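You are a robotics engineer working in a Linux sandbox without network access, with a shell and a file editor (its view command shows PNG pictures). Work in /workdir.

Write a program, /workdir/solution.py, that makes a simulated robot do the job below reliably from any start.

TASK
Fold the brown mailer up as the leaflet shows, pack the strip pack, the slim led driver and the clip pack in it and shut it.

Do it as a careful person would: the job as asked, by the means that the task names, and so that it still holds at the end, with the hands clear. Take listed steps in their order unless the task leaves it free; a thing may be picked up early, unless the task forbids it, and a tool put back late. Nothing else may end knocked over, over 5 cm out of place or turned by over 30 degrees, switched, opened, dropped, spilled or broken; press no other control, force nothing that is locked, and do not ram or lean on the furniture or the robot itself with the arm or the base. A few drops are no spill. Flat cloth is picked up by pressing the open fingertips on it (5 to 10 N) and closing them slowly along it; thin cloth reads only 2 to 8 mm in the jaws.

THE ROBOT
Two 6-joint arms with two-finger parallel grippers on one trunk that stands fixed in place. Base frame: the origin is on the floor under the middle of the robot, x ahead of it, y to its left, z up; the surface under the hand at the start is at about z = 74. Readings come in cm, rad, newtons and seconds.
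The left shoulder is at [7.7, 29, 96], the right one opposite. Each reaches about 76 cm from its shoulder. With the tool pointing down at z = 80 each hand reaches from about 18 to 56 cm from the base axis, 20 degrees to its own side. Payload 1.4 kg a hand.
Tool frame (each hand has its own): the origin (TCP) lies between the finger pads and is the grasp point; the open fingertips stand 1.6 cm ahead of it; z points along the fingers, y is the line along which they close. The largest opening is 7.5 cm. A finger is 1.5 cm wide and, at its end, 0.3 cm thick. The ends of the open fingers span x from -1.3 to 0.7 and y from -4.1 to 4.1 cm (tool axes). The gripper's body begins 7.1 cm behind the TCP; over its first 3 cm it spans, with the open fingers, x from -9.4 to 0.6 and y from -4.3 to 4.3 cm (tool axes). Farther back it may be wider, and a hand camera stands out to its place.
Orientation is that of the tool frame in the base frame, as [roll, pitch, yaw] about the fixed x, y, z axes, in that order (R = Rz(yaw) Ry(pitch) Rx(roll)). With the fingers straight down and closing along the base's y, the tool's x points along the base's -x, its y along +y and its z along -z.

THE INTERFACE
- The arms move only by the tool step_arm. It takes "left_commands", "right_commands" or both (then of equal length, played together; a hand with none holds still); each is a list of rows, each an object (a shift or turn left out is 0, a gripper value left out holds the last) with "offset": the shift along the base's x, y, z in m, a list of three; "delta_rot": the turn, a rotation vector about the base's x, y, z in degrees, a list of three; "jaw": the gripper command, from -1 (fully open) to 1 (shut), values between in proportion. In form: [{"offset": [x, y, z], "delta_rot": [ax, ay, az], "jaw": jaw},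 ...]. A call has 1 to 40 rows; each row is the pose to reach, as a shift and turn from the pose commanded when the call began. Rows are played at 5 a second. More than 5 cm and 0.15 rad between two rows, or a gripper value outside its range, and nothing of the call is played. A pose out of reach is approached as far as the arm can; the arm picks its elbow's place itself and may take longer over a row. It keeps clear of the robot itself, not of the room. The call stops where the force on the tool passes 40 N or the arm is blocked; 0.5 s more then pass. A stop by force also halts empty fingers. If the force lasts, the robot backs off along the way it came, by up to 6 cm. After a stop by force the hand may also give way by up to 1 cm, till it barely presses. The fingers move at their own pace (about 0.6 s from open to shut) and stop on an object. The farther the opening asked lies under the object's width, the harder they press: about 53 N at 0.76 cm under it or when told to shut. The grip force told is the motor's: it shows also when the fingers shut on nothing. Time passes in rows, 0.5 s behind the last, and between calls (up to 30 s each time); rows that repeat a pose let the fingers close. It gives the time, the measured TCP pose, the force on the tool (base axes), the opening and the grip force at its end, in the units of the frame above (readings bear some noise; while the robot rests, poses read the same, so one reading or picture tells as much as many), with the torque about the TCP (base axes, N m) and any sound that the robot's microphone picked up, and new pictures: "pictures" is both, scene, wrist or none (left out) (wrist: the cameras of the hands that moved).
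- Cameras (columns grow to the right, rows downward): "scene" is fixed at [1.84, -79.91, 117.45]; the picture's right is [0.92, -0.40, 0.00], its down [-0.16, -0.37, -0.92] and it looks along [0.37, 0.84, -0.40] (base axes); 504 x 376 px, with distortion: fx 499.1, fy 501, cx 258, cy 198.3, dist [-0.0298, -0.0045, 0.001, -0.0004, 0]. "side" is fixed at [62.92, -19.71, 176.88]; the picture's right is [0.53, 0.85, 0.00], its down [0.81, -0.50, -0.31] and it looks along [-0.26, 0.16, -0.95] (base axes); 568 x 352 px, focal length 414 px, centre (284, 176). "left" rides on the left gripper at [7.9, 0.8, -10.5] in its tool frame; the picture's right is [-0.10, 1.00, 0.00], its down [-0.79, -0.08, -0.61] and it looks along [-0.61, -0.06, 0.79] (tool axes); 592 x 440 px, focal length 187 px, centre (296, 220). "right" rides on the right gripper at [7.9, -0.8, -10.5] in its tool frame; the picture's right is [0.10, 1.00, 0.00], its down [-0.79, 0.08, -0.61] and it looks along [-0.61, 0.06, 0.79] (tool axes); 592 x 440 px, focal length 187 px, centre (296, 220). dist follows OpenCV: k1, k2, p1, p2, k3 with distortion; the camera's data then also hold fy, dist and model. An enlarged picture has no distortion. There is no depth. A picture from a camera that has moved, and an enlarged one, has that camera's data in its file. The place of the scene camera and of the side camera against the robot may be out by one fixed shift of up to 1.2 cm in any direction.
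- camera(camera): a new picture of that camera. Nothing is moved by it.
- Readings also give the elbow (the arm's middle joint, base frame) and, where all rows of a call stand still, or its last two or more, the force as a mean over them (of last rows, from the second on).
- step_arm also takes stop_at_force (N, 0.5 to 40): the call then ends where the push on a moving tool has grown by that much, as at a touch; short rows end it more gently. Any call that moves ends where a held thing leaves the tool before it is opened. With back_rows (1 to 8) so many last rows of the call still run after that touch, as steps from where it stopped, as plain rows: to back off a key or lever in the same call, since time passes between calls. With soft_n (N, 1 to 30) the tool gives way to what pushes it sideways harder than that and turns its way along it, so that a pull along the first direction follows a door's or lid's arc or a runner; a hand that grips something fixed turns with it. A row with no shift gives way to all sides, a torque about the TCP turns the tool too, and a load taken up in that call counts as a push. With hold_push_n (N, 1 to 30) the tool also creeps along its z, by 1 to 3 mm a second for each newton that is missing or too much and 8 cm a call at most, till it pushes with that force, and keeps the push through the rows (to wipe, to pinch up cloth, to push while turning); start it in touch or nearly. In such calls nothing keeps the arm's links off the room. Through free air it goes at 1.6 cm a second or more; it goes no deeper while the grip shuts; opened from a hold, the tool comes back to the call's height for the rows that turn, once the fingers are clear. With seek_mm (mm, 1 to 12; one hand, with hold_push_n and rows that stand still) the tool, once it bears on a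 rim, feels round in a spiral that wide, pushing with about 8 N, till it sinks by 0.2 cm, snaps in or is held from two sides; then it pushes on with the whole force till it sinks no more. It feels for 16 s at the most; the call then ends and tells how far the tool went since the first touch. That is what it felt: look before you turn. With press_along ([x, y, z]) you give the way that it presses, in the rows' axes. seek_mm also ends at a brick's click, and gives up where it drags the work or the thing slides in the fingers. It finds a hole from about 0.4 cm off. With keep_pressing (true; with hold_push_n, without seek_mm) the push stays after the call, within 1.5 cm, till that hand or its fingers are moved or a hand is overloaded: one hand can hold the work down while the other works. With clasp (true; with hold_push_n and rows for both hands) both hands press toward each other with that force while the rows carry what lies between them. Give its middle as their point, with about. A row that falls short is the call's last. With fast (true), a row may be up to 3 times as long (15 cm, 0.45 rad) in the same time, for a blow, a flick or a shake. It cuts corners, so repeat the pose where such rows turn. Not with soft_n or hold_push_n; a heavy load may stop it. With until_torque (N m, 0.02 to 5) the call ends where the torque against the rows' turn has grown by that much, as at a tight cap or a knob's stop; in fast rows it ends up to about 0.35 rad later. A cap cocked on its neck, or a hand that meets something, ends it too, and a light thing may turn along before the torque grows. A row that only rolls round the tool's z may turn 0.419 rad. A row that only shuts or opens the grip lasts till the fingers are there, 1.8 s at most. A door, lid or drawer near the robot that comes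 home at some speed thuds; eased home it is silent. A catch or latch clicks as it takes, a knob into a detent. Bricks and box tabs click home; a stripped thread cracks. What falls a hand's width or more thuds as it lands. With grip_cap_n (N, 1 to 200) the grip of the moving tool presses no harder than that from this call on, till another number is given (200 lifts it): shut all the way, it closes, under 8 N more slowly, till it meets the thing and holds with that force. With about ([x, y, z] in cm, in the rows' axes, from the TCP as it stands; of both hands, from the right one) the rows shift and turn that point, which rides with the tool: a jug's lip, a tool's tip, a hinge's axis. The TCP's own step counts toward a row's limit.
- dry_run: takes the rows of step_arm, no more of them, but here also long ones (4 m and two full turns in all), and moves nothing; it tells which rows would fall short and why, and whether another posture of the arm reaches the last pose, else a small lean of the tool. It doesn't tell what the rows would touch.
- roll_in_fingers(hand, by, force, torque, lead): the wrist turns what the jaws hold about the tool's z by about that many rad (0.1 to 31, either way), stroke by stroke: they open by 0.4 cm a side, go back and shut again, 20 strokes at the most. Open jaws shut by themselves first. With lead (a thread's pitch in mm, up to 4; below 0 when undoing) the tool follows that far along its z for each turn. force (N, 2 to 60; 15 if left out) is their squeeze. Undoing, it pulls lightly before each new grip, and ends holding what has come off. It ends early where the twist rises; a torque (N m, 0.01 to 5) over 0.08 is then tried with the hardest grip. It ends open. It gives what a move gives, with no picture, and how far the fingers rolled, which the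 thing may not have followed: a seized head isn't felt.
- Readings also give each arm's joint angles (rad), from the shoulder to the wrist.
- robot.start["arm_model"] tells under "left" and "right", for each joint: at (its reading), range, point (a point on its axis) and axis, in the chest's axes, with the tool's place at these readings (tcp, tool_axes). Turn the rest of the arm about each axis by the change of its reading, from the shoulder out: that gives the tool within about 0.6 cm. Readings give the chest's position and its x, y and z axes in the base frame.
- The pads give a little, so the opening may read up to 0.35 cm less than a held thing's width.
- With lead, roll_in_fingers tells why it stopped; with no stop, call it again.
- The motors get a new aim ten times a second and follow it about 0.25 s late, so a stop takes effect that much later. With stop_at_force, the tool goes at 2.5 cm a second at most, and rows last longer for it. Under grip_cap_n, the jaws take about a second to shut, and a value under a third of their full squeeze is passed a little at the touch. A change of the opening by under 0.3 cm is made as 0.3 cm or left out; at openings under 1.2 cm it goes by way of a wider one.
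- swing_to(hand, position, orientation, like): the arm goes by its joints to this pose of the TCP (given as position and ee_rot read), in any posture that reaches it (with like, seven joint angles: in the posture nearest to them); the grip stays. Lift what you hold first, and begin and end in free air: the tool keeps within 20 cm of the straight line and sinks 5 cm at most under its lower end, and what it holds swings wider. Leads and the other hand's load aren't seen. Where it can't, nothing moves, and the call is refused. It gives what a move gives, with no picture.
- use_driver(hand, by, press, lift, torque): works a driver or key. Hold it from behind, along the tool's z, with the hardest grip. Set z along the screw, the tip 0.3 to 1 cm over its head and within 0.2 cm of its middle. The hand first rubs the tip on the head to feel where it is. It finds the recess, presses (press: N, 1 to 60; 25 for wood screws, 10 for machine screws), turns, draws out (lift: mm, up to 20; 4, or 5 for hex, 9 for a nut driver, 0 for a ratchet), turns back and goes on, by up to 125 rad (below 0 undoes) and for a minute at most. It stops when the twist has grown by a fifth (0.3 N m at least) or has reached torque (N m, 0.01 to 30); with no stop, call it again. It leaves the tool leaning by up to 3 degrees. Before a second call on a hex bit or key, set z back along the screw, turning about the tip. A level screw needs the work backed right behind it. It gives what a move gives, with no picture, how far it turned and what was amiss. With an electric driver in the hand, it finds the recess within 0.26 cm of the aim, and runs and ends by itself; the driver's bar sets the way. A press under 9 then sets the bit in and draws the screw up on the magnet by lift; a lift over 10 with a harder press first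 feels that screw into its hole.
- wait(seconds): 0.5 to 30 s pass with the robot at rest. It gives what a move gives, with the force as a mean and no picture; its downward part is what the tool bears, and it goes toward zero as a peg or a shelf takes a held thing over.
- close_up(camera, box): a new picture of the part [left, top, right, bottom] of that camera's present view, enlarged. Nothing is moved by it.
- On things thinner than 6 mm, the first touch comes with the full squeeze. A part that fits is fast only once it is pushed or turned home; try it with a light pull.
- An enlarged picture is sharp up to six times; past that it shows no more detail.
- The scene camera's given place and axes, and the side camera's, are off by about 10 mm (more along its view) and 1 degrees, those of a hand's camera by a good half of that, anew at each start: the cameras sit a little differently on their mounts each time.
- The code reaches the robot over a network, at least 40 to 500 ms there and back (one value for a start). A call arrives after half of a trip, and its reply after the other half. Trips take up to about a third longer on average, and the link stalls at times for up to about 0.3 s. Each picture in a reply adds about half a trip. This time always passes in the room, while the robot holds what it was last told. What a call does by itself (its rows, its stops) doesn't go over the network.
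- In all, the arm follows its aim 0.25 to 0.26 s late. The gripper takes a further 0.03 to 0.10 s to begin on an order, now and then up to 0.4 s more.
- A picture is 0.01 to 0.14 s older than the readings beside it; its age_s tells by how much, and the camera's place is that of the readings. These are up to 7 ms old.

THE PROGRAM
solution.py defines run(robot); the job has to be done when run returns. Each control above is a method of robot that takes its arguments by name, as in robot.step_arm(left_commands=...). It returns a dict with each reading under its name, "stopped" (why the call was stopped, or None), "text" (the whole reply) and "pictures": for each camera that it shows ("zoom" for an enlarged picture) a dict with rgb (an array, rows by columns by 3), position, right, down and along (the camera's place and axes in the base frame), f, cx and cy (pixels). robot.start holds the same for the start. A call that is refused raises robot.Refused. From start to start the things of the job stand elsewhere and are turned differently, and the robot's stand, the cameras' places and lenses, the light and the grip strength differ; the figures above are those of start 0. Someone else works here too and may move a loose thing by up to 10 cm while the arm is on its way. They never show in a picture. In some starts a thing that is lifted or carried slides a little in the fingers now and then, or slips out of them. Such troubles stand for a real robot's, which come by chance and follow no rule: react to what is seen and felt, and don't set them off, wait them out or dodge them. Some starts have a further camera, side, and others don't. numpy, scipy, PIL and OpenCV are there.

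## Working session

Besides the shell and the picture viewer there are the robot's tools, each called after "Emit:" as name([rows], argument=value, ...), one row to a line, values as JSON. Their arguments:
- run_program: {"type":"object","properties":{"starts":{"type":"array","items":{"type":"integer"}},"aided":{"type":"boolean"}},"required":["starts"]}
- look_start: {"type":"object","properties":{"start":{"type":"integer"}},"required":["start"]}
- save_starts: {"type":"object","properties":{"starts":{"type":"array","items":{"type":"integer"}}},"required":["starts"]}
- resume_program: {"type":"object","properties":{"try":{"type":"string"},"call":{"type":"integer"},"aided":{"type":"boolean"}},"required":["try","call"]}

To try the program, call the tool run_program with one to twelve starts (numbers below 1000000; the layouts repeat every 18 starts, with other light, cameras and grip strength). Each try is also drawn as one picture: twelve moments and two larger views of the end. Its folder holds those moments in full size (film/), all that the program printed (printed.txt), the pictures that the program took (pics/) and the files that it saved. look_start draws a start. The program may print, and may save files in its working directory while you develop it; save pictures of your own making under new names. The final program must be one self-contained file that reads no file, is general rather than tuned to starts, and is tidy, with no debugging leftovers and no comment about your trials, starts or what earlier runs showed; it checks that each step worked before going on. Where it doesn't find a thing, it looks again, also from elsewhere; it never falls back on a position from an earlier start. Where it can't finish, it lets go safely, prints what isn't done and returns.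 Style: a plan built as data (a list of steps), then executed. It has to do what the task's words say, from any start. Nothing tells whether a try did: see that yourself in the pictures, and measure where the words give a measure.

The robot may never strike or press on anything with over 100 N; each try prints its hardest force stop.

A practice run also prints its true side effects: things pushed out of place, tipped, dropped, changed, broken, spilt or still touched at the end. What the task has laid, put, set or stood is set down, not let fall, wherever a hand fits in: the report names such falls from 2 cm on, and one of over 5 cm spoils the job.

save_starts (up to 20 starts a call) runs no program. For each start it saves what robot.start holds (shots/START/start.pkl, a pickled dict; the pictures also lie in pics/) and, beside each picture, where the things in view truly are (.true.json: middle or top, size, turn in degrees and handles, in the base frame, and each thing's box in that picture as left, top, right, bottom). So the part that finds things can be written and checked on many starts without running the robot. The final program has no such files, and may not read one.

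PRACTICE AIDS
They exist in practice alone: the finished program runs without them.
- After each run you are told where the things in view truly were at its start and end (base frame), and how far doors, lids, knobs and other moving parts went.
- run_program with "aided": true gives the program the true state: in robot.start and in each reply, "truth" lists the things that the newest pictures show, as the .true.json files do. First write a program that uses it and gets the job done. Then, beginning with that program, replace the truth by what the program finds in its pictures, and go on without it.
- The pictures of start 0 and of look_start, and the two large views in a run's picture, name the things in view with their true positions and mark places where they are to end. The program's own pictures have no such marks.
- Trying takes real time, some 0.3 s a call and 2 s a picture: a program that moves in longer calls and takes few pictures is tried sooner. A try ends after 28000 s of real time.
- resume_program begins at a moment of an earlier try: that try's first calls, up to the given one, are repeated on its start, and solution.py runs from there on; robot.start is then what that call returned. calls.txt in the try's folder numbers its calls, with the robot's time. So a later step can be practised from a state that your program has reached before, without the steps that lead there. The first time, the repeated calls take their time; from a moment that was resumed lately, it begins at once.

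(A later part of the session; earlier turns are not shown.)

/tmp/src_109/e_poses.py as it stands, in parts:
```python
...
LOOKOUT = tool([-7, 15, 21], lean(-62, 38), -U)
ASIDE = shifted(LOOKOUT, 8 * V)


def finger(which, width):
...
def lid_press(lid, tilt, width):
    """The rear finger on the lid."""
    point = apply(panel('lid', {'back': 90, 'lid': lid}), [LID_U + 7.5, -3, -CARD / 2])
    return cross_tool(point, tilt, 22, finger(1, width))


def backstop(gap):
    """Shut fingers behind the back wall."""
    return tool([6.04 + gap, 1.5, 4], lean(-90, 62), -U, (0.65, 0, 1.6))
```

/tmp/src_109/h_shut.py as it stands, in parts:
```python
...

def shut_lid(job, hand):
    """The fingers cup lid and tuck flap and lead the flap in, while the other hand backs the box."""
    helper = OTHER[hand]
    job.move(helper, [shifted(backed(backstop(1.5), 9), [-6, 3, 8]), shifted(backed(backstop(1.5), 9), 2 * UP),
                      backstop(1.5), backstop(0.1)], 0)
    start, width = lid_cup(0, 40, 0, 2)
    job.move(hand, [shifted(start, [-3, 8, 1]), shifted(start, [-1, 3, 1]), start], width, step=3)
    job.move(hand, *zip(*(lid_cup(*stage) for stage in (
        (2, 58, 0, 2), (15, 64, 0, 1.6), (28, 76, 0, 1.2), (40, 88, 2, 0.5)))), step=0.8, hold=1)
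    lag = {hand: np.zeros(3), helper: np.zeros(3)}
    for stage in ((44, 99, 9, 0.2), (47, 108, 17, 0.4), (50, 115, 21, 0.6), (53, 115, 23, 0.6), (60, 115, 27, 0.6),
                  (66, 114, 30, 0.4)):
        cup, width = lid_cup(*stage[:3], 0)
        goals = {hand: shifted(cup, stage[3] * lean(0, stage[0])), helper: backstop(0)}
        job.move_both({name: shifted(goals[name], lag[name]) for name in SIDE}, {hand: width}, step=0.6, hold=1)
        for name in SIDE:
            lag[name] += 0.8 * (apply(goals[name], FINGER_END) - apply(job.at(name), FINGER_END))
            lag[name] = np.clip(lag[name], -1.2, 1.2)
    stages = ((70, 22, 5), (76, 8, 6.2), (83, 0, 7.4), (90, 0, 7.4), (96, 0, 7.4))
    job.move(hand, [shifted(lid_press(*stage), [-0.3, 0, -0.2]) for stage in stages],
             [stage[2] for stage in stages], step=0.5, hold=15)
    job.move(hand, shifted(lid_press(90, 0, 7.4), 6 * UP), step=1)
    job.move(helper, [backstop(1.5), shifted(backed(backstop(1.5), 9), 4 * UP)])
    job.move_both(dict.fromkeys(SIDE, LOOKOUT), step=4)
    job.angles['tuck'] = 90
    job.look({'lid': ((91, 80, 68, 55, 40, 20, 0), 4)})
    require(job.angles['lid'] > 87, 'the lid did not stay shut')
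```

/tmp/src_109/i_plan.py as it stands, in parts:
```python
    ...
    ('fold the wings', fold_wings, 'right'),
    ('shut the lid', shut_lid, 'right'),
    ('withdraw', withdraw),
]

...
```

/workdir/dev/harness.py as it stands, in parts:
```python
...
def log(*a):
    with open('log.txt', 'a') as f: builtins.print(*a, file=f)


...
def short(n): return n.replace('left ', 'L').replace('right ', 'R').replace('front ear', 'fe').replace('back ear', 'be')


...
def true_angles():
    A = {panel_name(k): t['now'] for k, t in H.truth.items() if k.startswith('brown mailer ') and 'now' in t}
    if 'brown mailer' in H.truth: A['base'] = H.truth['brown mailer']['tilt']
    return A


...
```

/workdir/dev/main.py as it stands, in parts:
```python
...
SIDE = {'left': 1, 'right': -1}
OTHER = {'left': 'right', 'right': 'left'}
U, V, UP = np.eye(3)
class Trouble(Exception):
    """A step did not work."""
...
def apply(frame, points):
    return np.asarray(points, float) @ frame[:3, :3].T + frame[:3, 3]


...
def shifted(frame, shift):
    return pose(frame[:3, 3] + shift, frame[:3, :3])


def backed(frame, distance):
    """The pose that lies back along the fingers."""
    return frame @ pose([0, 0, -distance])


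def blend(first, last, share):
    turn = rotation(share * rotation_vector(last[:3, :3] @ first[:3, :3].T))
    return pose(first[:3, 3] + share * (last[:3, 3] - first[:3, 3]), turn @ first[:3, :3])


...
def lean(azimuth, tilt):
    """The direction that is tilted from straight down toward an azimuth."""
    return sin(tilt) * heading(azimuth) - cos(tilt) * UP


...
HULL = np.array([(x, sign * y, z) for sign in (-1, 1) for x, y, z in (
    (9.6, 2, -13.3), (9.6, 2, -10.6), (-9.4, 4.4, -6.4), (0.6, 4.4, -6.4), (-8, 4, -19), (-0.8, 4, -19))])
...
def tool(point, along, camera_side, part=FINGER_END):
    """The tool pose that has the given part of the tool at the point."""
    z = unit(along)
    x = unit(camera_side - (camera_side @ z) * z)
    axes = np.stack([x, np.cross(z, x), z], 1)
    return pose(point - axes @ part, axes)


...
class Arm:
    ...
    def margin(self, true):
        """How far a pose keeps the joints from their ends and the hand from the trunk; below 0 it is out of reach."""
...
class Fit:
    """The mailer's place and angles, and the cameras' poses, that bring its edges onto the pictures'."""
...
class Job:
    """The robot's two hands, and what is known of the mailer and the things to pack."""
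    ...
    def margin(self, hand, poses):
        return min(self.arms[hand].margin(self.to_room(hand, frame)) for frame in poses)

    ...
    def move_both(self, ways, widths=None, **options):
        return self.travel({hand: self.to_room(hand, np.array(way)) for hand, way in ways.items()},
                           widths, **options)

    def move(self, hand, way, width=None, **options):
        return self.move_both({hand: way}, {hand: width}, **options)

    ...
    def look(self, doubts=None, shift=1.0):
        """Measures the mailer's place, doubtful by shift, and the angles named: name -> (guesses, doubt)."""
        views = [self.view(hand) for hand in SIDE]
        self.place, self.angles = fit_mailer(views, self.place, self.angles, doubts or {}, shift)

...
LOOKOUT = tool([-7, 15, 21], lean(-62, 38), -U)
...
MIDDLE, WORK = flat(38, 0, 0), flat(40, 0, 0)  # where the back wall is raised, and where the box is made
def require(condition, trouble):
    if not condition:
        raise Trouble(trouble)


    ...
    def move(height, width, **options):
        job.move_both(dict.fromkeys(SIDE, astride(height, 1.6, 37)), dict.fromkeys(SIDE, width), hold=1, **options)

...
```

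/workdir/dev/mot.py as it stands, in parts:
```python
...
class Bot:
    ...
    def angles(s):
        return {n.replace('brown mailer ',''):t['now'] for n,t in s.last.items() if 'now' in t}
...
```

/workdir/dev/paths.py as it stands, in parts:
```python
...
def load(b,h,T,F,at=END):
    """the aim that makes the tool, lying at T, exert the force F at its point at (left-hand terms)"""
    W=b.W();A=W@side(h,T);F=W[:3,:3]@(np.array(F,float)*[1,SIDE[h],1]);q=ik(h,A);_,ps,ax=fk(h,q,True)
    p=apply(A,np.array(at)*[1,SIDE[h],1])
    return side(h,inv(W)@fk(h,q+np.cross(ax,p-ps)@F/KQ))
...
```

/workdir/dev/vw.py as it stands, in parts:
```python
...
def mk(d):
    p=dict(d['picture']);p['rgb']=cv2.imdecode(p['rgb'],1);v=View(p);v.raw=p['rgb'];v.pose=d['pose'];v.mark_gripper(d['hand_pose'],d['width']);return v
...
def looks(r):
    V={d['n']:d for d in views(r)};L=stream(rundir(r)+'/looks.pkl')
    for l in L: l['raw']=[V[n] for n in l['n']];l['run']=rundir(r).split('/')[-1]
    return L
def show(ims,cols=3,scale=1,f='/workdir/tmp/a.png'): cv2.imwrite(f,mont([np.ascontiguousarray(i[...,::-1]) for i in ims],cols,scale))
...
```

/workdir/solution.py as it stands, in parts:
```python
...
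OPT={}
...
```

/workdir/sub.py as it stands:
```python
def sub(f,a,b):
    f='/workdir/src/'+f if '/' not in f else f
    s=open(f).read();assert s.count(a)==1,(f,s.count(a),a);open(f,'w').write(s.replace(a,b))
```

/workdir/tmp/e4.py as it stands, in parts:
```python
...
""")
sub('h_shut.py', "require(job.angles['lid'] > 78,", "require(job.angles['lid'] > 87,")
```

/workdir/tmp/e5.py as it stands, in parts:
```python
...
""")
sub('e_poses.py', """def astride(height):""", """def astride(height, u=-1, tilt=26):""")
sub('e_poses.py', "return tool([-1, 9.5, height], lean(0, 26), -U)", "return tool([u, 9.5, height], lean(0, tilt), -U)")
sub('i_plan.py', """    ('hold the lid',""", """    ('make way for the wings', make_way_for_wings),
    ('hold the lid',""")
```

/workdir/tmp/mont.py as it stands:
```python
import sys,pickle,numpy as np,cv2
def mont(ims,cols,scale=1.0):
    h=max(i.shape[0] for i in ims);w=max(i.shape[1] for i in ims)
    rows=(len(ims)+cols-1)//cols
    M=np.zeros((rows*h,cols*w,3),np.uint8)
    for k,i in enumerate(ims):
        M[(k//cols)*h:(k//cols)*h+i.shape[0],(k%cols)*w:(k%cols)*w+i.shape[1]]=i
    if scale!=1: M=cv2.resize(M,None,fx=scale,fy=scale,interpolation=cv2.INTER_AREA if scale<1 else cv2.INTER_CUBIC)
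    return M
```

```bash
cd /workdir && cat src/b_mailer.py src/c_vision.py | head -420; cat dev/vw.py
```

```text
# ------------------------------------------------------------------------------- the mailer

CARD = 0.27  # thickness
BASE_U, BASE_V = 5.9, 9.84  # creases around the floor
EAR_V, WING_V = 9.49, 8.7
LID_U, TUCK_U = 12.66, 24.15
TOP_V, INNER_V = 16.53, 17.21


def cut_blank():
    """For each panel: its parent, a point and the axis of its crease, and its outline when flat."""
    def symmetric(half):
        return half + [(u, -v) for u, v in half[::-1]]

    ear = [(6.3, EAR_V), (6.3, 14.7), (6.65, 15.05), (10.9, 15.05), (12.25, 12.6), (12.45, EAR_V)]
    panels = {
        'base': (None, BASE_U * U, V, symmetric([(BASE_U, BASE_V), (-BASE_U, BASE_V)])),
        'front': ('base', -BASE_U * U, V, symmetric(
            [(-11.6, 0.01), (-11.73, 0.5), (-12.1, 0.9), (-12.65, 1.05), (-12.65, 9.6), (-BASE_U, 9.6)])),
        'back': ('base', BASE_U * U, -V, symmetric([(12.7, 9.6), (BASE_U, 9.6)])),
        'lid': ('back', LID_U * U, -V, symmetric([(24.2, 8.8), (LID_U, 8.8)])),
        'tuck': ('lid', TUCK_U * U, -V, symmetric(
            [(30.3, 6.1), (30.13, 6.95), (29.65, 7.65), (28.95, 8.13), (28.1, 8.3), (TUCK_U, 8.3)])),
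    }
    for hand, sign in SIDE.items():
        for name, parent, crease, outline in (
                ('front ear', 'front', EAR_V, [(-u, v) for u, v in ear]),
                ('back ear', 'back', EAR_V, ear),
                ('wing', 'lid', WING_V, [(13.05, WING_V), (13.15, 9.7), (13.55, 10.7), (14.2, 11.65),
                                         (15.15, 12.65), (16.4, 13.6), (17.9, 14.55), (21.55, 14.55),
                                         (23.55, WING_V)]),
                ('outer', 'base', BASE_V, [(6.08, BASE_V), (6.08, 16.62), (-6.08, 16.62), (-6.08, BASE_V)]),
                ('top', hand + ' outer', TOP_V, [(5.68, TOP_V), (5.66, INNER_V), (-5.66, INNER_V), (-5.68, TOP_V)]),
                ('inner', hand + ' top', INNER_V, [(5.66, INNER_V), (5.33, 23.83), (-5.33, 23.83), (-5.66, INNER_V)])):
            panels[f'{hand} {name}'] = (parent, sign * crease * V, sign * U, [(u, sign * v) for u, v in outline])
    return {name: (*rest, np.array(outline)) for name, (*rest, outline) in panels.items()}


PANELS = cut_blank()


def panel(name, angles):
    """The pose of a panel's middle plane. The angle 'base' tips the floor up about the back crease."""
    if name is None:
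        return pose(CARD / 2 * UP)
    parent, point, axis, _ = PANELS[name]
    return panel(parent, angles) @ hinge(point, axis, angles.get(name, 0))


def crease_force(angle, length, lever):
    """The force that bends a crease further."""
    return 0.047 * length * (0.42 * angle + 27) / lever


# ----------------------------------------------------------------------------------- seeing

CARD_HUE = 0.24
FINGER_CORNER = (0.42, 0.16, 1.6)  # the corner of a fingertip that the hand's camera sees foremost


class View:
    """A picture of a hand's camera, with its colours balanced on the grey gripper."""

    def __init__(self, picture):
        left, _, right = np.linalg.svd(np.stack([picture['right'], picture['down'], picture['along']], 1))
        self.pose = pose(picture['position'], left @ right)
        self.focus, self.centre = picture['f'], np.array([picture['cx'], picture['cy']]) - 0.5
        rgb = picture['rgb'].astype(np.float32)
        column = int(self.centre[0])
        grey = rgb[-35:, column - 25:column + 25].mean((0, 1))
        self.rgb = rgb * (grey.mean() / grey)
        self.light = self.rgb.mean(2)
        self.warmth = self.rgb[..., 0] - self.rgb[..., 2]
        self.hue = self.warmth / (self.light + 8)
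        self.gripper = np.zeros_like(self.light)

    def pixels(self, points, camera=None):
        seen = apply(inverse(self.pose if camera is None else camera), points)
        return self.focus * seen[..., :2] / np.maximum(seen[..., 2:], 0.5) + self.centre

    def on_level(self, pixels, height):
        rays = np.c_[(pixels - self.centre) / self.focus, np.ones(len(pixels))] @ self.pose[:3, :3].T
        return self.pose[:3, 3] + rays * ((height - self.pose[2, 3]) / np.minimum(rays[:, 2:], -0.05))

    def mark_gripper(self, hand_pose, width):
        """Notes which pixels the hand itself covers."""
        parts = [[(x, y, z) for x in (-9.6, 0.9) for y in (-4.7, 4.7) for z in (-6.2, -13)]]
        for sign in (-1, 1):
            parts.append([(x, sign * (width / 2 + y), z) for x, thick, z in (
                (-0.6, 0.4, 1.8), (0.8, 0.4, 1.8), (-9.6, 2.7, -5), (0.8, 2.7, -5), (0.8, 2.7, -6.6))
                for y in (-0.1, thick)])
        for part in parts:
            corners = self.pixels(apply(hand_pose, part)).round().astype(np.int32)
            cv2.fillConvexPoly(self.gripper, cv2.convexHull(corners), 1)


def sample(image, pixels):
    """An image's values at a table of pixel positions; not a number outside of it."""
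    pixels = pixels.astype(np.float32)
    return cv2.remap(image, pixels[..., 0], pixels[..., 1], cv2.INTER_LINEAR, borderValue=np.nan)


def draw_blank():
    """A map of the flat blank at 10 cells a cm: the number of the panel, or -1."""
    chart = np.full((700, 700), -1, np.int32)
    for number, (*_, outline) in enumerate(PANELS.values()):
        cv2.fillPoly(chart, [(outline[:, ::-1] * 10 + 350).round().astype(np.int32)], number)
    return chart


def trace_outlines():
    """Points half a cm apart round each panel: the panel's number, the point, the way out."""
    rows = []
    for number, (*_, outline) in enumerate(PANELS.values()):
        sense = np.sign(cv2.contourArea(outline.astype(np.float32), True))
        for start, end in zip(outline, np.roll(outline, -1, 0)):
            count, along = round(2 * np.linalg.norm(end - start)), unit(end - start)
            rows += [[number, *(start + (end - start) * (k + 0.5) / count), 0, sense * along[1], -sense * along[0], 0]
                     for k in range(count)]
    rows = np.array(rows)
    return rows[:, 0].astype(int), rows[:, 1:4], rows[:, 4:]


BLANK = draw_blank()
EDGE_PANEL, EDGE_POINT, EDGE_OUT = trace_outlines()
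# For each crease, the edge points that turn with it.
TURNS_WITH = {name: EDGE_PANEL == number for number, name in enumerate(PANELS)}
for _name in reversed(PANELS):
    if PANELS[_name][0]:
        TURNS_WITH[PANELS[_name][0]] = TURNS_WITH[PANELS[_name][0]] | TURNS_WITH[_name]


def panel_at(points):
    cells = np.clip(np.round(points[..., :2] * 10 + 350), 0, 699).astype(int)
    return BLANK[cells[..., 0], cells[..., 1]]


def first_hit(frames, eye, points):
    """Where the rays from the eye first meet a panel, as a share of the way to their points."""
    start = np.einsum('pij,pi->pj', frames[:, :3, :3], eye - frames[:, :3, 3])[:, None]
    rays = (points - eye) @ frames[:, :3, :3]
    share = -start[..., 2] / np.where(np.abs(rays[..., 2]) < 1e-6, 1e-6, rays[..., 2])
    hit = (share > 0) & (panel_at(start + share[..., None] * rays) == np.arange(len(frames))[:, None])
    return np.where(hit, share, np.inf).min(0)


class Contour:
    """The edges of the mailer that a camera should see against the room."""

    def __init__(self, view, camera, frames):
        eye, axes = camera[:3, 3], frames[EDGE_PANEL, :3, :3]
        points = np.einsum('nij,nj->ni', axes, EDGE_POINT) + frames[EDGE_PANEL, :3, 3]
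        out, normal = np.einsum('nij,nj->ni', axes, EDGE_OUT), axes[..., 2]
        distance = np.linalg.norm(eye - points, axis=1)
        facing = np.sum((eye - points) * normal, 1) / distance
        across = np.cross(points - eye, np.cross(normal, out))
        across *= (np.sign(np.sum(across * out, 1)) / np.linalg.norm(across, axis=1))[:, None]
        seen = (np.abs(facing) > 0.15) & (apply(inverse(camera), points)[:, 2] > 2)
        seen &= first_hit(frames, eye, points - 0.2 * out) > 0.99
        for gap in (0.3, 0.7):
            seen &= np.isinf(first_hit(frames, eye, points + gap * across))
        points = points + CARD / 2 * np.sign(facing)[:, None] * normal
        pixels = view.pixels(points, camera)
        seen &= sample(view.gripper, pixels[None])[0] == 0
        self.index, self.points, self.pixels = np.nonzero(seen)[0], points[seen], pixels[seen]
        along = view.pixels(self.points + 0.01 * np.cross(normal, out)[seen], camera) - self.pixels
        self.normals = along[:, ::-1] * [1, -1] / np.linalg.norm(along, axis=1, keepdims=True)
        outward = view.pixels(self.points + 0.01 * across[seen], camera) - self.pixels
        self.normals *= np.sign(np.sum(outward * self.normals, 1))[:, None]
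        # How many pixels an edge moves outward for each cm that its point moves.
        slope = -np.sum(self.normals * (self.pixels - view.centre), 1)
        depth = apply(inverse(camera), self.points)[:, 2:]
        self.gradient = np.c_[view.focus * self.normals, slope] / depth @ camera[:3, :3].T

    def turning(self, point, axis):
        return np.sum(self.gradient * np.cross(axis, self.points - point), 1)

    def search(self, view, reach):
        """How far outward the card ends in the picture at each point; not a number where it doesn't."""
        steps = np.arange(-np.ceil(reach.max()) - 3, np.ceil(reach.max()) + 3.1, 0.5)
        line = self.pixels[:, None] + steps[:, None] * self.normals[:, None]
        warmth, light, hue, gripper = (
            sample(image, line) for image in (view.warmth, view.light, view.hue, view.gripper))
        inner, outer, steps = np.s_[:, :-12], np.s_[:, 12:], steps[6:-6]
        fits = (hue[inner] > CARD_HUE) & (hue[outer] < hue[inner] - 0.17) & (light[outer] > 0.4 * light[inner])
        fits &= (gripper[outer] == 0) & (np.abs(steps) <= reach[:, None])
        drop = np.nan_to_num(warmth[:, 4:-8] - warmth[:, 8:-4])
        best = np.clip((fits * drop * np.exp(-0.5 * (steps / reach[:, None]) ** 2)).argmax(1), 1, len(steps) - 2)
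        before, peak, after = (drop[np.arange(len(best)), best + k] for k in (-1, 0, 1))
        fine = np.clip(0.5 * (before - after) / np.minimum(before - 2 * peak + after, -1e-6), -0.5, 0.5)
        return np.where(fits[np.arange(len(best)), best] & (peak > 7), steps[best] + fine / 2, np.nan)


class Fit:
    """The mailer's place and angles, and the cameras' poses, that bring its edges onto the pictures'."""

    def __init__(self, views, place, angles, doubts, shift, camera_doubt=(0.1, 0.004)):
        self.views, self.start = views, (place, angles)
        creases = [doubts.get(name, 0.3 if name == 'base' else 1) for name in PANELS]
        self.spread = np.r_[shift, shift, 3 * shift, creases, np.tile(np.repeat(camera_doubt, 3), len(views))]
        self.set_state(np.zeros(len(self.spread)))
        for narrowing in (1, 1, 0.6, 0.4, 0.25, 0.15, 0.08, 0.04, 0):
            self.improve(narrowing)

    def set_state(self, state):
        self.state = state
        self.place = self.start[0] @ flat(*state[:3], 0)
        self.angles = {name: self.start[1][name] + change for name, change in zip(PANELS, state[3:])}
        self.cameras = [view.pose @ twist(six) for view, six in zip(self.views, state[3 + len(PANELS):].reshape(-1, 6))]

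    def improve(self, narrowing):
        frames = np.array([self.place @ panel(name, self.angles) for name in PANELS])
        slopes, misses, reaches, self.contours = [np.zeros((0, len(self.state)))], [[]], [[]], []
        for number, (view, camera) in enumerate(zip(self.views, self.cameras)):
            contour = Contour(view, camera, frames)
            if not len(contour.index):
                continue
            slope = np.zeros((len(contour.index), len(self.state)))
            slope[:, :2] = contour.gradient @ self.start[0][:3, :2]
            slope[:, 2] = contour.turning(self.place[:3, 3], np.radians(UP))
            for column, (name, (_, point, axis, _)), frame in zip(slope.T[3:], PANELS.items(), frames):
                column[:] = TURNS_WITH[name][contour.index] * contour.turning(
                    apply(frame, point), np.radians(frame[:3, :3] @ axis))
            first = 3 + len(PANELS) + 6 * number
            slope[:, first:first + 3] = -contour.gradient @ camera[:3, :3]
            slope[:, first + 3:first + 6] = -np.transpose(
                [contour.turning(camera[:3, 3], axis) for axis in camera[:3, :3].T])
            reach = np.clip(2.5 * narrowing * np.linalg.norm(slope * self.spread, axis=1), 3, 45)
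            contour.miss = contour.search(view, reach)
            found = np.isfinite(contour.miss)
            slopes.append(slope[found]), misses.append(contour.miss[found]), reaches.append(reach[found])
            self.contours.append(contour)
        slope, miss, reach = np.concatenate(slopes), np.concatenate(misses), np.concatenate(reaches)
        change = np.zeros(len(self.state))
        for _ in range(4):
            weight = 1 / (1 + (5 * (miss - slope @ change) / reach) ** 2) / (reach / 3) ** 2
            self.information = slope.T @ (slope * weight[:, None]) + np.diag(self.spread ** -2)
            change = np.linalg.solve(self.information, slope.T @ (weight * miss) - self.state / self.spread ** 2)
        self.set_state(self.state + change)
        self.matches = int(np.sum(np.abs(miss - slope @ change) < 1.2))
        self.support = self.matches / max(1, sum(len(contour.index) for contour in self.contours))


def fit_mailer(views, place, angles, doubts, shift):
    """The best fit from all the guesses at the angles, and from farther afield if the mailer has been moved."""
    spread = {name: doubt for name, (_, doubt) in doubts.items()}
    starts = [{**angles, **dict(zip(doubts, guesses))}
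              for guesses in product(*(np.atleast_1d(guess) for guess, _ in doubts.values()))]
    fit = max((Fit(views, place, start, spread, shift) for start in starts), key=lambda fit: fit.support)
    if fit.support < 0.45:
        afield = max((Fit(views, place @ flat(u, v, yaw, 0), fit.start[1], spread, 2) for u, v, yaw in product(
            (-7, 0, 7), (-7, 0, 7), (-12, 0, 12))), key=lambda fit: fit.matches * fit.support)
        fit = afield if afield.support > 0.6 and afield.matches > 1.5 * fit.matches else fit
    return fit.place, {**angles, **{name: fit.angles[name] for name in doubts}}


def find_blank(views):
    """The rough place of the flat blank, and how well it matches."""
    grid = np.stack(np.meshgrid(np.arange(-20, 100.0), np.arange(-70, 70.0), [TABLE], indexing='ij'), -1)[:, :, 0]
    chart = 0
    for view in views:
        pixels = view.pixels(grid)
        known = (sample(view.gripper, pixels) == 0) & (apply(inverse(view.pose), grid)[..., 2] > 2)
        chart = chart + known * np.where(sample(view.hue, pixels) > CARD_HUE, 1, -1).astype(np.float32)
    cells = np.stack(np.meshgrid(np.arange(-36, 37), np.arange(-36, 37), [0], indexing='ij'), -1)[:, :, 0]
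    best = (-np.inf,)
    for yaw in range(-180, 180, 3):
        shape = (panel_at(apply(flat(0, 0, -yaw), cells)) >= 0).astype(np.float32)
        template = 2 * shape - cv2.dilate(shape, np.ones((9, 9)))
        _, score, _, (column, row) = cv2.minMaxLoc(cv2.matchTemplate(chart, template, cv2.TM_CCORR))
        best = max(best, (score / np.abs(template).sum() / len(views), *grid[row + 36, column + 36, :2], yaw))
    return flat(*best[1:]), best[0]


def find_fingertips(view, hand_pose, width):
    """The pixels of both fingertips, or None if they don't stand out."""
    found = []
    for sign in (-1, 1):
        corner = np.add(FINGER_CORNER, width / 2 * V) * [1, sign, 1]
        tip, root = view.pixels(apply(hand_pose, [corner, corner + [0, 0.2 * sign, -2.5]]))
        along = (root - tip) / 100
        across = along[::-1] * [-1, 1]
        patch = tip + np.arange(-110, 176)[:, None, None] * along + np.arange(-110, 110)[:, None] * across
        image = sample(view.light, patch)
        dark, light = np.percentile(image[-48:], 8), np.median(image[:95])
        if not light > 1.6 * dark + 10:
            return None
        _, labels = cv2.connectedComponents((image < (dark + light) / 2).astype(np.uint8))
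        rows, columns = np.nonzero(labels == np.bincount(labels[-1][labels[-1] > 0], minlength=1).argmax())
        near = (rows > rows.min() + 4) & (rows < rows.min() + 12)
        if rows.min() == 0 or not near.any():
            return None
        found.append(patch[rows.min(), round(columns[near].mean())])
    return np.array(found)


# Length, width and height; the colour channel that stands out on the thing, and by how much.
THINGS = {'strip pack': ((12.2, 3.2, 1.6), 2, 0.17), 'slim led driver': ((8.8, 3.8, 1.8), 1, 0.1),
          'clip pack': ((5.6, 4.2, 1.7), 0, 0.4)}
COMPASS = np.array([heading(azimuth)[:2] for azimuth in range(180, 540, 15)])


def corners_of(name, levels=(0, 1)):
    return np.array([(x, y, z) for x in (-0.5, 0.5) for y in (-0.5, 0.5) for z in levels]) * THINGS[name][0]


def coloured_corners(name):
    """The packs are coloured all round, the driver only by a patch at each end of its top."""
    return corners_of(name) if 'pack' in name else corners_of(name, (1,)) * [0.95, 0.61, 1]


def patches(view, name):
    """Lists of the largest outlines of a thing's colour: where it is full, then also where glare pales or parts it."""
    _, channel, full = THINGS[name]
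    rgb = cv2.GaussianBlur(view.rgb, (0, 0), 0.6)
    lead = (rgb[..., channel] - np.delete(rgb, channel, 2).max(2)) / (view.light + 15)
    for share, gap in ((1, 1), (0.6, 1), (0.35, 1), (0.45, 15)):
        mask = cv2.morphologyEx((lead > share * full).astype(np.uint8), cv2.MORPH_CLOSE, np.ones((gap, gap)))
        outlines, _ = cv2.findContours(mask, cv2.RETR_EXTERNAL, cv2.CHAIN_APPROX_NONE)
        yield sorted((outline[:, 0].astype(float) for outline in outlines if len(outline) > 7), key=len)[-20:]


def fit_thing(view, name, pixels, posed, first, ways=COMPASS, weights=0):
    """Poses a thing so that its colour reaches as far as the pixels do, each way. Gives the miss in cm, too."""
    def misses(state):
        reach = (view.pixels(apply(posed(state), coloured_corners(name))) @ ways.T).max(0)
        return np.r_[reach - (pixels @ ways.T).max(0) - 0.2, weights * state]

    fit = least_squares(misses, first, loss='soft_l1', x_scale='jac')
    scale = np.linalg.norm(posed(fit.x)[:3, 3] - view.pose[:3, 3]) / view.focus
    return scale * np.sqrt(np.mean(fit.fun[:len(ways)] ** 2)), fit.x


def find_thing(view, name, level=TABLE):
    """The pose of the middle of a thing's underside, or None if it isn't seen lying flat at that level."""
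    size, best, least = np.ptp(coloured_corners(name), axis=0), None, 0.22
    for outlines in patches(view, name):
        for pair in combinations_with_replacement(outlines, 2):
            pixels = np.concatenate(pair)
            top = view.on_level(pixels, level + THINGS[name][0][2])
            middle, sides, yaw = cv2.minAreaRect(top[:, :2].astype(np.float32))
            if 0.8 * size[0] < max(sides) < size[0] + 6.5 and 0.6 < min(sides) / size[1] < 2.2:
                for turn in (0, 90):
                    miss, state = fit_thing(view, name, pixels, lambda at: flat(*at, level), [*middle, yaw + turn])
                    if miss < least and np.linalg.norm(state[:2] - view.pose[:2, 3]) < 36:
                        best, least = flat(*state, level), miss
        if best is not None:
            return best
    return None


def find_slide(view, name, hand_pose, held):
    """How far a thing has slid and turned between the fingers, from its end that faces the camera."""
    def posed(state):
        return hand_pose @ slid(held, *state)

    fits = [fit_thing(view, name, pixels, posed, [0, 0], COMPASS[:13], np.array([1, 0.3]))
            for outlines in patches(view, name) for pixels in outlines if len(pixels) > 50]
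    miss, state = min(fits, key=lambda fit: fit[0] + 0.04 * abs(fit[1][0]), default=(np.inf, None))
    return state if miss < 0.25 else None


def slid(held, shift, turn):
    """A thing's pose in the tool's frame, after it slid along the table and turned between the fingertips."""
    thing = inverse(held)
    return hinge(np.array([0, 0, 1]), V, turn) @ shifted(thing, shift * np.cross(V, thing[:3, 2]))


def bare_table(view, points, besides):
    """Which of the points are seen to be bare table, apart from the body with the given corners."""
    colour, own = np.ptp(view.rgb, axis=2), np.zeros_like(view.light)
    cv2.fillConvexPoly(own, cv2.convexHull(view.pixels(besides).round().astype(np.int32)), 1)
    own = cv2.dilate(own, np.ones((15, 15)))
    pixels = view.pixels(points)
    light, colour, gripper, own = (sample(image, pixels) for image in (view.light, colour, view.gripper, own))
    usual = np.median(light[(gripper == 0) & (own == 0) & (colour < 0.2 * light)])
    return (own > 0) | (gripper == 0) & (np.abs(light - usual) < 0.35 * usual) & (colour < 0.2 * usual)


"""offline views: load(run) -> list of dicts with 'view'; looks(run)"""
import sys,pickle,glob;sys.path.insert(0,'/workdir/dev');sys.path.insert(0,'/workdir/tmp')
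import numpy as np,cv2
from main import *
from mont import mont
def stream(f):
    out=[]
    try:
        with open(f,'rb') as h:
            while True: out.append(pickle.load(h))
    except (EOFError,FileNotFoundError): return out
def rundir(r): return sorted(glob.glob('/workdir/runs/%03d_*'%r))[0] if isinstance(r,int) else r
def mk(d):
    p=dict(d['picture']);p['rgb']=cv2.imdecode(p['rgb'],1);v=View(p);v.raw=p['rgb'];v.pose=d['pose'];v.mark_gripper(d['hand_pose'],d['width']);return v
def views(r): return stream(rundir(r)+'/views.pkl')
def looks(r):
    V={d['n']:d for d in views(r)};L=stream(rundir(r)+'/looks.pkl')
    for l in L: l['raw']=[V[n] for n in l['n']];l['run']=rundir(r).split('/')[-1]
    return L
def show(ims,cols=3,scale=1,f='/workdir/tmp/a.png'): cv2.imwrite(f,mont([np.ascontiguousarray(i[...,::-1]) for i in ims],cols,scale))
def thing_truth(d,n):
    t=d['truth'][n];return d['gauge']@flat(*t['centre'][:2],t['yaw'],t['centre'][2]-THINGS[n][0][2]/2)
```

```bash
cd /workdir && cat > tmp/lid1.py <<'E'
import sys;sys.path.insert(0,'/workdir/dev')
from vw import *
l=[l for l in looks('/workdir/runs/113_start1028') if 'shut_lid' in l['where']][-1]
V=[mk(d) for d in l['raw']];place,angles=l['before']
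ims=[]
for g in (91,80,68,55,40,20,0):
    f=Fit(V,place,{**angles,'lid':g},{'lid':4},1.)
    print(g,round(f.angles['lid'],1),f.matches,round(f.support,3),sum(len(c.index) for c in f.contours))
    if g in (91,80):
        for v,c in zip(V,f.contours):
            im=v.raw.copy()
            for p,m in zip(c.pixels,c.miss):
                cv2.circle(im,tuple(p.round().astype(int)),1,(0,255,0) if np.isfinite(m) and abs(m)<1.5 else (255,0,0),-1)
            ims.append(im)
show(ims,2)
print({k:round(v) for k,v in angles.items()})
E
python3 tmp/lid1.py
```

```text
91 93.9 425 0.984 432
80 85.2 428 0.984 435
68 84.8 423 0.981 431
55 50.1 245 0.763 321
40 48.6 262 0.771 340
20 8.0 284 0.616 461
0 6.4 288 0.619 465
{'base': 1, 'front': 90, 'back': 90, 'lid': 0, 'tuck': 90, 'left front ear': 94, 'left back ear': 89, 'left wing': 99, 'left outer': 90, 'left top': 90, 'left inner': 90, 'right front ear': 96, 'right back ear': 92, 'right wing': 103, 'right outer': 90, 'right top': 90, 'right inner': 90}
```

View /workdir/tmp/a.png

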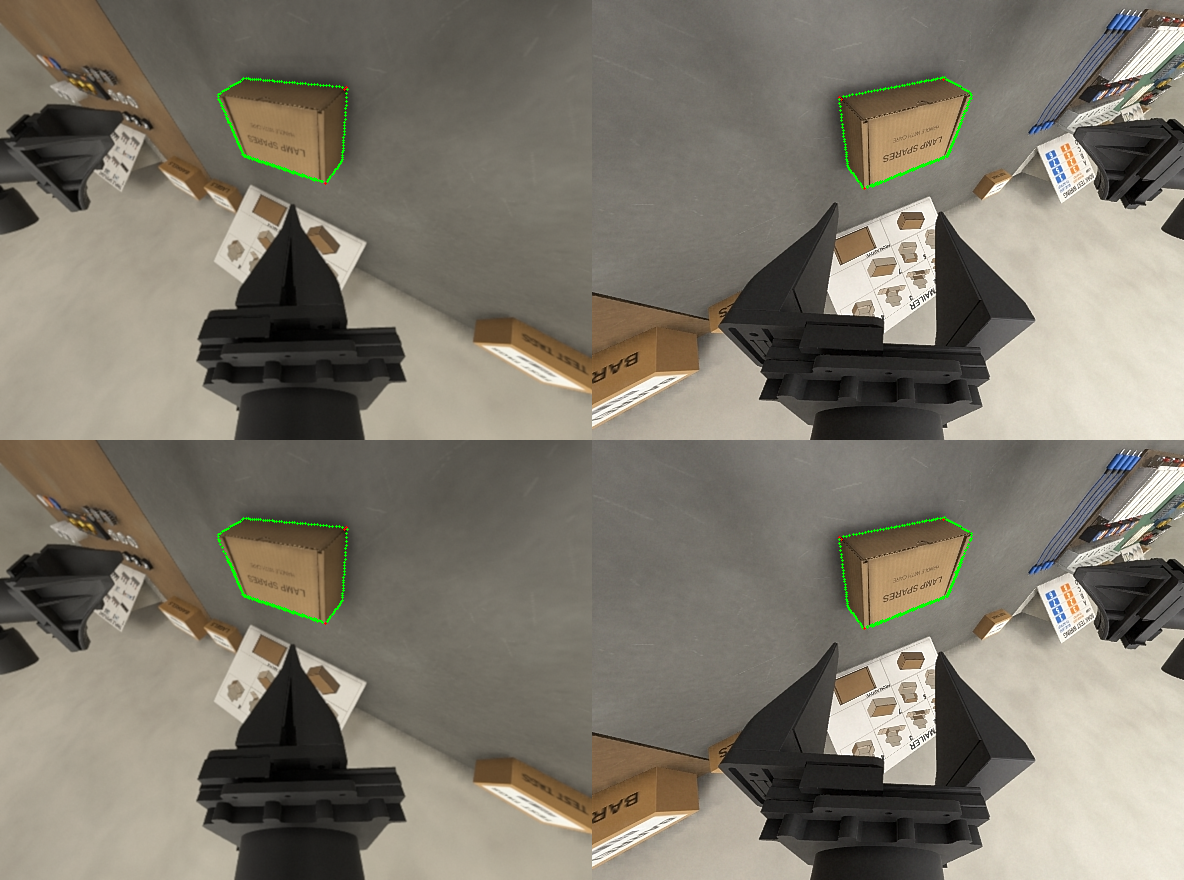

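```bash
cd /workdir && cat > tmp/lid2.py <<'E'
import sys;sys.path.insert(0,'/workdir/dev')
from vw import *
st=pickle.load(open(sorted(glob.glob('/workdir/shots/*/start.pkl'))[0],'rb'))
class R: start=st
j=Job(R);j.place=WORK
for u in (0,2,5):
  for v in (16,20):
    for az in (-90,-75):
      for tilt in (50,62):
        P=tool([u,v,3.5],lean(az,tilt),-U)
        way=[blend(LOOKOUT,P,s) for s in np.linspace(0,1,6)]
        cam=P@j.arms['left'].mount
        low=apply(P,HULL)[:,2].min()
        print(u,v,az,tilt,'margin',[round(j.margin(h,way),2) for h in SIDE],'cam',cam[:3,3].round(1),'hull low',round(low,1))
E
python3 tmp/lid2.py
```

```text
0 16 -90 50 margin [np.float64(0.66), np.float64(0.66)] cam [-7.9 25.8 10.7] hull low 5.3
0 16 -90 62 margin [np.float64(0.46), np.float64(0.46)] cam [-7.9 27.1  8.5] hull low 3.4
0 16 -75 50 margin [np.float64(0.7), np.float64(0.7)] cam [-10.1  24.3   9.7] hull low 5.3
0 16 -75 62 margin [np.float64(0.49), np.float64(0.49)] cam [-10.4  25.1   7.6] hull low 3.3
0 20 -90 50 margin [np.float64(0.67), np.float64(0.67)] cam [-7.9 29.8 10.7] hull low 5.3
0 20 -90 62 margin [np.float64(0.48), np.float64(0.48)] cam [-7.9 31.1  8.5] hull low 3.4
0 20 -75 50 margin [np.float64(0.68), np.float64(0.68)] cam [-10.1  28.3   9.7] hull low 5.3
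0 20 -75 62 margin [np.float64(0.46), np.float64(0.46)] cam [-10.4  29.1   7.6] hull low 3.3
2 16 -90 50 margin [np.float64(0.66), np.float64(0.66)] cam [-5.9 25.8 10.7] hull low 5.3
2 16 -90 62 margin [np.float64(0.46), np.float64(0.46)] cam [-5.9 27.1  8.5] hull low 3.4
2 16 -75 50 margin [np.float64(0.7), np.float64(0.7)] cam [-8.1 24.3  9.7] hull low 5.3
2 16 -75 62 margin [np.float64(0.49), np.float64(0.49)] cam [-8.4 25.1  7.6] hull low 3.3
2 20 -90 50 margin [np.float64(0.67), np.float64(0.67)] cam [-5.9 29.8 10.7] hull low 5.3
2 20 -90 62 margin [np.float64(0.47), np.float64(0.47)] cam [-5.9 31.1  8.5] hull low 3.4
2 20 -75 50 margin [np.float64(0.68), np.float64(0.68)] cam [-8.1 28.3  9.7] hull low 5.3
2 20 -75 62 margin [np.float64(0.46), np.float64(0.46)] cam [-8.4 29.1  7.6] hull low 3.3
5 16 -90 50 margin [np.float64(0.66), np.float64(0.66)] cam [-2.9 25.8 10.7] hull low 5.3
5 16 -90 62 margin [np.float64(0.46), np.float64(0.46)] cam [-2.9 27.1  8.5] hull low 3.4
5 16 -75 50 margin [np.float64(0.7), np.float64(0.7)] cam [-5.1 24.3  9.7] hull low 5.3
5 16 -75 62 margin [np.float64(0.49), np.float64(0.49)] cam [-5.4 25.1  7.6] hull low 3.3
5 20 -90 50 margin [np.float64(0.67), np.float64(0.67)] cam [-2.9 29.8 10.7] hull low 5.3
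5 20 -90 62 margin [np.float64(0.47), np.float64(0.47)] cam [-2.9 31.1  8.5] hull low 3.4
5 20 -75 50 margin [np.float64(0.68), np.float64(0.68)] cam [-5.1 28.3  9.7] hull low 5.3
5 20 -75 62 margin [np.float64(0.46), np.float64(0.46)] cam [-5.4 29.1  7.6] hull low 3.3
```

```bash
cd /workdir && cat > /tmp/e2.py <<'E'
from sub import sub
sub('e_poses.py', """ASIDE = shifted(LOOKOUT, 8 * V)
""", """ASIDE = shifted(LOOKOUT, 8 * V)
LOW_LOOKOUT = tool([5, 18, 4], lean(-90, 58), -U)
""")
sub('h_shut.py', '''def shut_lid(job, hand):
    """The fingers cup lid and tuck flap and lead the flap in, while the other hand backs the box."""
    helper = OTHER[hand]
    job.move(helper, [shifted(backed(backstop(1.5), 9), [-6, 3, 8]), shifted(backed(backstop(1.5), 9), 2 * UP),
                      backstop(1.5), backstop(0.1)], 0)
''', '''def back_box(job, hand):
    beside = backed(backstop(1.5), 9)
    job.move(hand, [shifted(beside, [-6, 3, 8]), shifted(beside, 2 * UP), backstop(1.5), backstop(0.1)], 0)


def press_lid(job, hand, stages):
    """One finger presses the lid home; then both hands leave the box."""
    job.move(hand, [shifted(lid_press(*stage), [-0.3, 0, -0.2]) for stage in stages],
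             [stage[2] for stage in stages], step=0.5, hold=15)
    job.move(hand, shifted(lid_press(90, 0, 7.4), 6 * UP), step=1)
    job.move(OTHER[hand], [backstop(1.5), shifted(backed(backstop(1.5), 9), 4 * UP)])
    job.move_both(dict.fromkeys(SIDE, LOOKOUT), step=4)


def shut_lid(job, hand):
    """The fingers cup lid and tuck flap and lead the flap in, while the other hand backs the box."""
    helper = OTHER[hand]
    back_box(job, helper)
''')
sub('h_shut.py', '''    stages = ((70, 22, 5), (76, 8, 6.2), (83, 0, 7.4), (90, 0, 7.4), (96, 0, 7.4))
    job.move(hand, [shifted(lid_press(*stage), [-0.3, 0, -0.2]) for stage in stages],
             [stage[2] for stage in stages], step=0.5, hold=15)
    job.move(hand, shifted(lid_press(90, 0, 7.4), 6 * UP), step=1)
    job.move(helper, [backstop(1.5), shifted(backed(backstop(1.5), 9), 4 * UP)])
    job.move_both(dict.fromkeys(SIDE, LOOKOUT), step=4)
    job.angles['tuck'] = 90
    job.look({'lid': ((91, 80, 68, 55, 40, 20, 0), 4)})
    require(job.angles['lid'] > 87, 'the lid did not stay shut')
''', '''    press_lid(job, hand, ((70, 22, 5), (76, 8, 6.2), (83, 0, 7.4), (90, 0, 7.4), (96, 0, 7.4)))
    job.angles['tuck'] = 90


def check_lid(job, hand):
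    """From low down, a lid that is ajar stands out against the room. It is pressed again."""
    for _ in range(3):
        job.move_both(dict.fromkeys(SIDE, LOW_LOOKOUT), dict.fromkeys(SIDE, 0), step=4, hold=1)
        job.look({'lid': ((91, 80, 68, 55, 40, 20, 0), 4)})
        job.move_both(dict.fromkeys(SIDE, LOOKOUT), step=4)
        if job.angles['lid'] > 88:
            return
        require(job.angles['lid'] > 60, 'the lid sprang open')
        back_box(job, OTHER[hand])
        job.move(hand, shifted(lid_press(job.angles['lid'], 0, 7.4), 3 * UP), 7.4)
        press_lid(job, hand, [(lid, 0, 7.4) for lid in np.linspace(job.angles['lid'], 98, 4)])
    raise Trouble('the lid did not stay shut')
''')
sub('i_plan.py', """    ('shut the lid', shut_lid, 'right'),
""", """    ('shut the lid', shut_lid, 'right'),
    ('see that the lid stays shut', check_lid, 'right'),
""")
E
PYTHONPATH=/workdir python3 /tmp/e2.py && cat > tmp/ajar.py <<'E'
import builtins
real=press_lid
def weak(job,hand,stages): real(job,hand,stages[:int(OPT.get('n',3))])
globals()['real']=real
globals()['press_lid']=weak
shut_lid(job,'right')
globals()['press_lid']=real
try: check_lid(job,'right')
except Trouble as t: log('STOPPED',t)
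log('final', {short(k): round(v) for k, v in true_angles().items()})
E
python3 build.py do=ajar n=3
```

```text
(no output)
```

Emit:
resume_program(try="113_start1028", call=385, aided=true)

```text
start 1028: the program ran to its end; ended at 670 s after 17 calls; force stops 0; side effects: none; picture: runs/114_start1028/film.png
truly, at the start (base frame, cm): brown mailer middle [36.3, 6.1, 74.1], turned -97.0 degrees; strip pack middle [26.1, -25.4, 74.8], turned -113.0 degrees; brown mailer inside top [36.7, 6.0, 74.3], turned -97.0 degrees; slim led driver middle [41.5, 39.9, 74.9], turned -89.0 degrees; clip pack middle [58.9, 34.8, 74.8], turned 174.0 degrees; brown mailer left inner wall middle [38.7, 26.5, 74.1], turned to 0.0 degrees (shut 90.0, open 0.0); brown mailer left wall top middle [38.3, 22.9, 74.1], turned to 0.0 degrees (shut 90.0, open 0.0); brown mailer left outer wall middle [37.8, 19.2, 74.1], turned to -0.0 degrees (shut 90.0, open 0.0); brown mailer left front ear middle [28.7, 19.2, 74.1], turned to -0.0 degrees (shut 90.0, open 0.0); brown mailer right front ear middle [25.9, -4.9, 74.1], turned to -0.0 degrees (shut 90.0, open 0.0); brown mailer left back ear middle [46.8, 17.1, 74.1], turned to 0.0 degrees (shut 90.0, open 0.0); brown mailer right outer wall middle [34.8, -7.0, 74.1], turned to -0.0 degrees (shut 90.0, open 0.0); brown mailer right wall top middle [34.4, -10.7, 74.1], turned to 0.0 degrees (shut 90.0, open 0.0); brown mailer front wall middle [27.2, 7.1, 74.1], turned to 0.0 degrees (shut 90.0, open 0.0); brown mailer right inner wall middle [34.0, -14.3, 74.1], turned to 0.0 degrees (shut 90.0, open 0.0); brown mailer right back ear middle [44.0, -7.0, 74.1], turned to 0.0 degrees (shut 90.0, open 0.0)
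truly, at the end (base frame, cm): brown mailer middle [40.7, -0.4, 74.1], turned -87.0 degrees; strip pack middle [37.8, -0.9, 75.1], turned -86.0 degrees; brown mailer inside top [41.1, -0.3, 74.3], turned -87.0 degrees; slim led driver middle [43.6, 2.1, 75.2], turned 97.0 degrees; brown mailer left wall top middle [40.3, 9.1, 80.8], turned to 92.2 degrees (shut 90.0, open 0.0); brown mailer right wall top middle [41.2, -9.9, 80.8], turned to 91.5 degrees (shut 90.0, open 0.0); brown mailer left lid wing middle [40.0, 7.9, 79.7], turned to 99.1 degrees (shut 90.0, open 0.0); brown mailer right lid wing middle [40.7, -8.5, 79.7], turned to 102.9 degrees (shut 90.0, open 0.0); brown mailer left front ear middle [37.0, 9.0, 77.4], turned to 89.5 degrees (shut 90.0, open 0.0); brown mailer right front ear middle [37.9, -10.0, 77.4], turned to 89.5 degrees (shut 90.0, open 0.0); brown mailer left outer wall middle [40.3, 9.5, 77.5], turned to 89.6 degrees (shut 90.0, open 0.0); brown mailer right outer wall middle [41.2, -10.2, 77.5], turned to 89.6 degrees (shut 90.0, open 0.0); brown mailer left inner wall middle [40.3, 8.8, 77.5], turned to 87.2 degrees (shut 90.0, open 0.0); brown mailer right inner wall middle [41.2, -9.5, 77.5], turned to 87.9 degrees (shut 90.0, open 0.0); brown mailer left back ear middle [43.5, 9.3, 77.3], turned to 89.5 degrees (shut 90.0, open 0.0); brown mailer lid middle [40.9, -0.4, 82.1], turned to 76.6 degrees (shut 90.0, open 0.0)
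truly, parts that move: brown mailer left inner wall turns from 90 (shut) to 0 (open) degrees: 0 at the start, 0 to 99.7 on the way, 87.2 at the end; brown mailer left wall top turns from 90 (shut) to 0 (open) degrees: 0 at the start, 0 to 99.7 on the way, 92.2 at the end; brown mailer left outer wall turns from 90 (shut) to 0 (open) degrees: -0 at the start, -0 to 90.4 on the way, 89.6 at the end; brown mailer left front ear turns from 90 (shut) to 0 (open) degrees: -0 at the start, -0 to 172 on the way, 89.5 at the end; brown mailer right front ear turns from 90 (shut) to 0 (open) degrees: -0 at the start, -0 to 172 on the way, 89.5 at the end; brown mailer left back ear turns from 90 (shut) to 0 (open) degrees: 0 at the start, -78.9 to 168.5 on the way, 89.5 at the end; brown mailer right outer wall turns from 90 (shut) to 0 (open) degrees: -0 at the start, -0.1 to 90.4 on the way, 89.6 at the end; brown mailer right wall top turns from 90 (shut) to 0 (open) degrees: 0 at the start, 0 to 99.5 on the way, 91.5 at the end
```

```bash
cd /workdir && cut -c1-170 runs/114_start1028/log.txt | tail -24
```

```text
resumed 633.5_33.69_15.63_96.94_34.02_-15.78_97.03.pkl off [0.00 0.01 -0.02 -0.02 -0.02 -0.02 0.01]
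#386 637s back_box:1847 L[6.8 1.6 3.9] lag[0.1 0.1 -0.1] F[5 -1 -3] w0.00 
#387 642s shut_lid:1864 R[5.8 -3.0 21.7] lag[0.0 0.0 0.1] F[-5 3 -2] w4.58 
#388 645s shut_lid:1865 R[-1.5 -3.3 13.9] lag[0.3 -0.3 0.4] F[-2 3 3] w5.81g1 lid=31 tuck=96
#389 647s shut_lid:1872 L[6.7 1.6 3.9] lag[0.1 0.1 -0.1] F[4 -1 -1] w0.00 R[-2.1 -3.0 12.5] lag[-0.1 -0.0 0.2] F[3 -2 2] w5.03g2 box[-0.3 0.1 0.8] lid=42 tuck=102 st[38.1
#390 648s shut_lid:1872 L[6.7 1.5 4.0] lag[0.1 0.1 -0.1] F[4 0 -2] w0.00 R[-2.2 -3.0 11.3] lag[-0.5 -0.0 -0.1] F[0 -2 3] w4.46g2 lid=51 tuck=110
#391 649s shut_lid:1872 L[6.7 1.6 4.0] lag[0.2 0.2 -0.2] F[5 -1 -2] w0.00 R[-2.1 -2.9 10.7] lag[-1.0 0.0 -0.2] F[-2 -2 4] w4.41g3 lid=55 tuck=115 cl[43.3 -4.8 75.1 -178.0
#392 650s shut_lid:1872 L[6.9 1.5 4.0] lag[0.4 0.2 -0.2] F[6 1 -2] w0.00 R[-2.0 -2.8 10.3] lag[-1.1 0.2 -0.3] F[-2 -2 4] w4.42g4 box[0.2 0.0 1.4] lid=57 st[38.4 -0.8 75.1
#393 651s shut_lid:1872 L[7.1 1.5 4.0] lag[0.8 0.2 -0.2] F[7 -1 -2] w0.00 R[-2.1 -2.9 9.4] lag[-1.2 0.3 -0.3] F[-5 -0 7] w4.49g7 box[0.4 0.1 1.6] lid=64 cl[43.6 -4.8 75.1
#394 652s shut_lid:1872 L[7.1 1.6 4.0] lag[1.2 0.3 -0.2] F[9 1 -3] w0.00 R[-2.1 -2.9 8.6] lag[-1.0 0.4 -0.3] F[-7 3 6] w4.65g8 box[0.4 0.1 1.8] lid=68
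#395 658s press_lid:1852 R[-4.4 -3.3 8.3] lag[1.1 -0.3 0.5] F[-2 2 3] w7.41 box[-0.2 0.0 2.1] lid=77 tuck=100 st[38.0 -0.9 75.1 -86.0 0.0] sl[43.7 2.1 75.2 96.0 0.0] cl[4
#396 660s press_lid:1854 R[-5.1 -2.7 12.9] lag[0.2 0.3 -0.1] F[2 -3 -1] w7.40 box[-0.4 0.0 2.4] 
#397 662s press_lid:1855 L[8.2 9.7 12.0] lag[0.1 0.2 -0.2] F[1 0 -1] w0.00 box[-0.4 0.0 2.3] 
#398 665s press_lid:1856 L[-6.8 15.0 21.1] lag[0.2 -0.0 0.1] F[3 0 1] w0.00 R[-6.8 15.3 20.9] lag[0.2 0.3 -0.1] F[4 0 1] w7.40 box[-0.4 -0.0 2.4] 
#399 667s check_lid:1883 L[5.1 18.3 4.0] lag[0.1 0.3 -0.0] F[-4 -1 1] w0.00 R[5.3 18.2 3.9] lag[0.3 0.2 -0.1] F[-2 -1 1] w0.00 box[-0.4 -0.0 2.4] 
  LOOK check_lid:1884 0.9s err[0.03 0.05 0.27] lid 91/77 NOTE 
#402 670s check_lid:1885 L[-6.8 14.9 21.0] lag[0.2 -0.1 0.0] F[3 1 1] w0.00 R[-6.6 15.3 21.1] lag[0.4 0.3 0.1] F[3 0 1] w0.00 
final {'Linner': 87, 'Ltop': 92, 'Louter': 90, 'Lfe': 90, 'Rfe': 90, 'Lbe': 90, 'Router': 90, 'Rtop': 92, 'front': 89, 'Rinner': 88, 'Rbe': 90, 'back': 91, 'Rwing': 103, 
```

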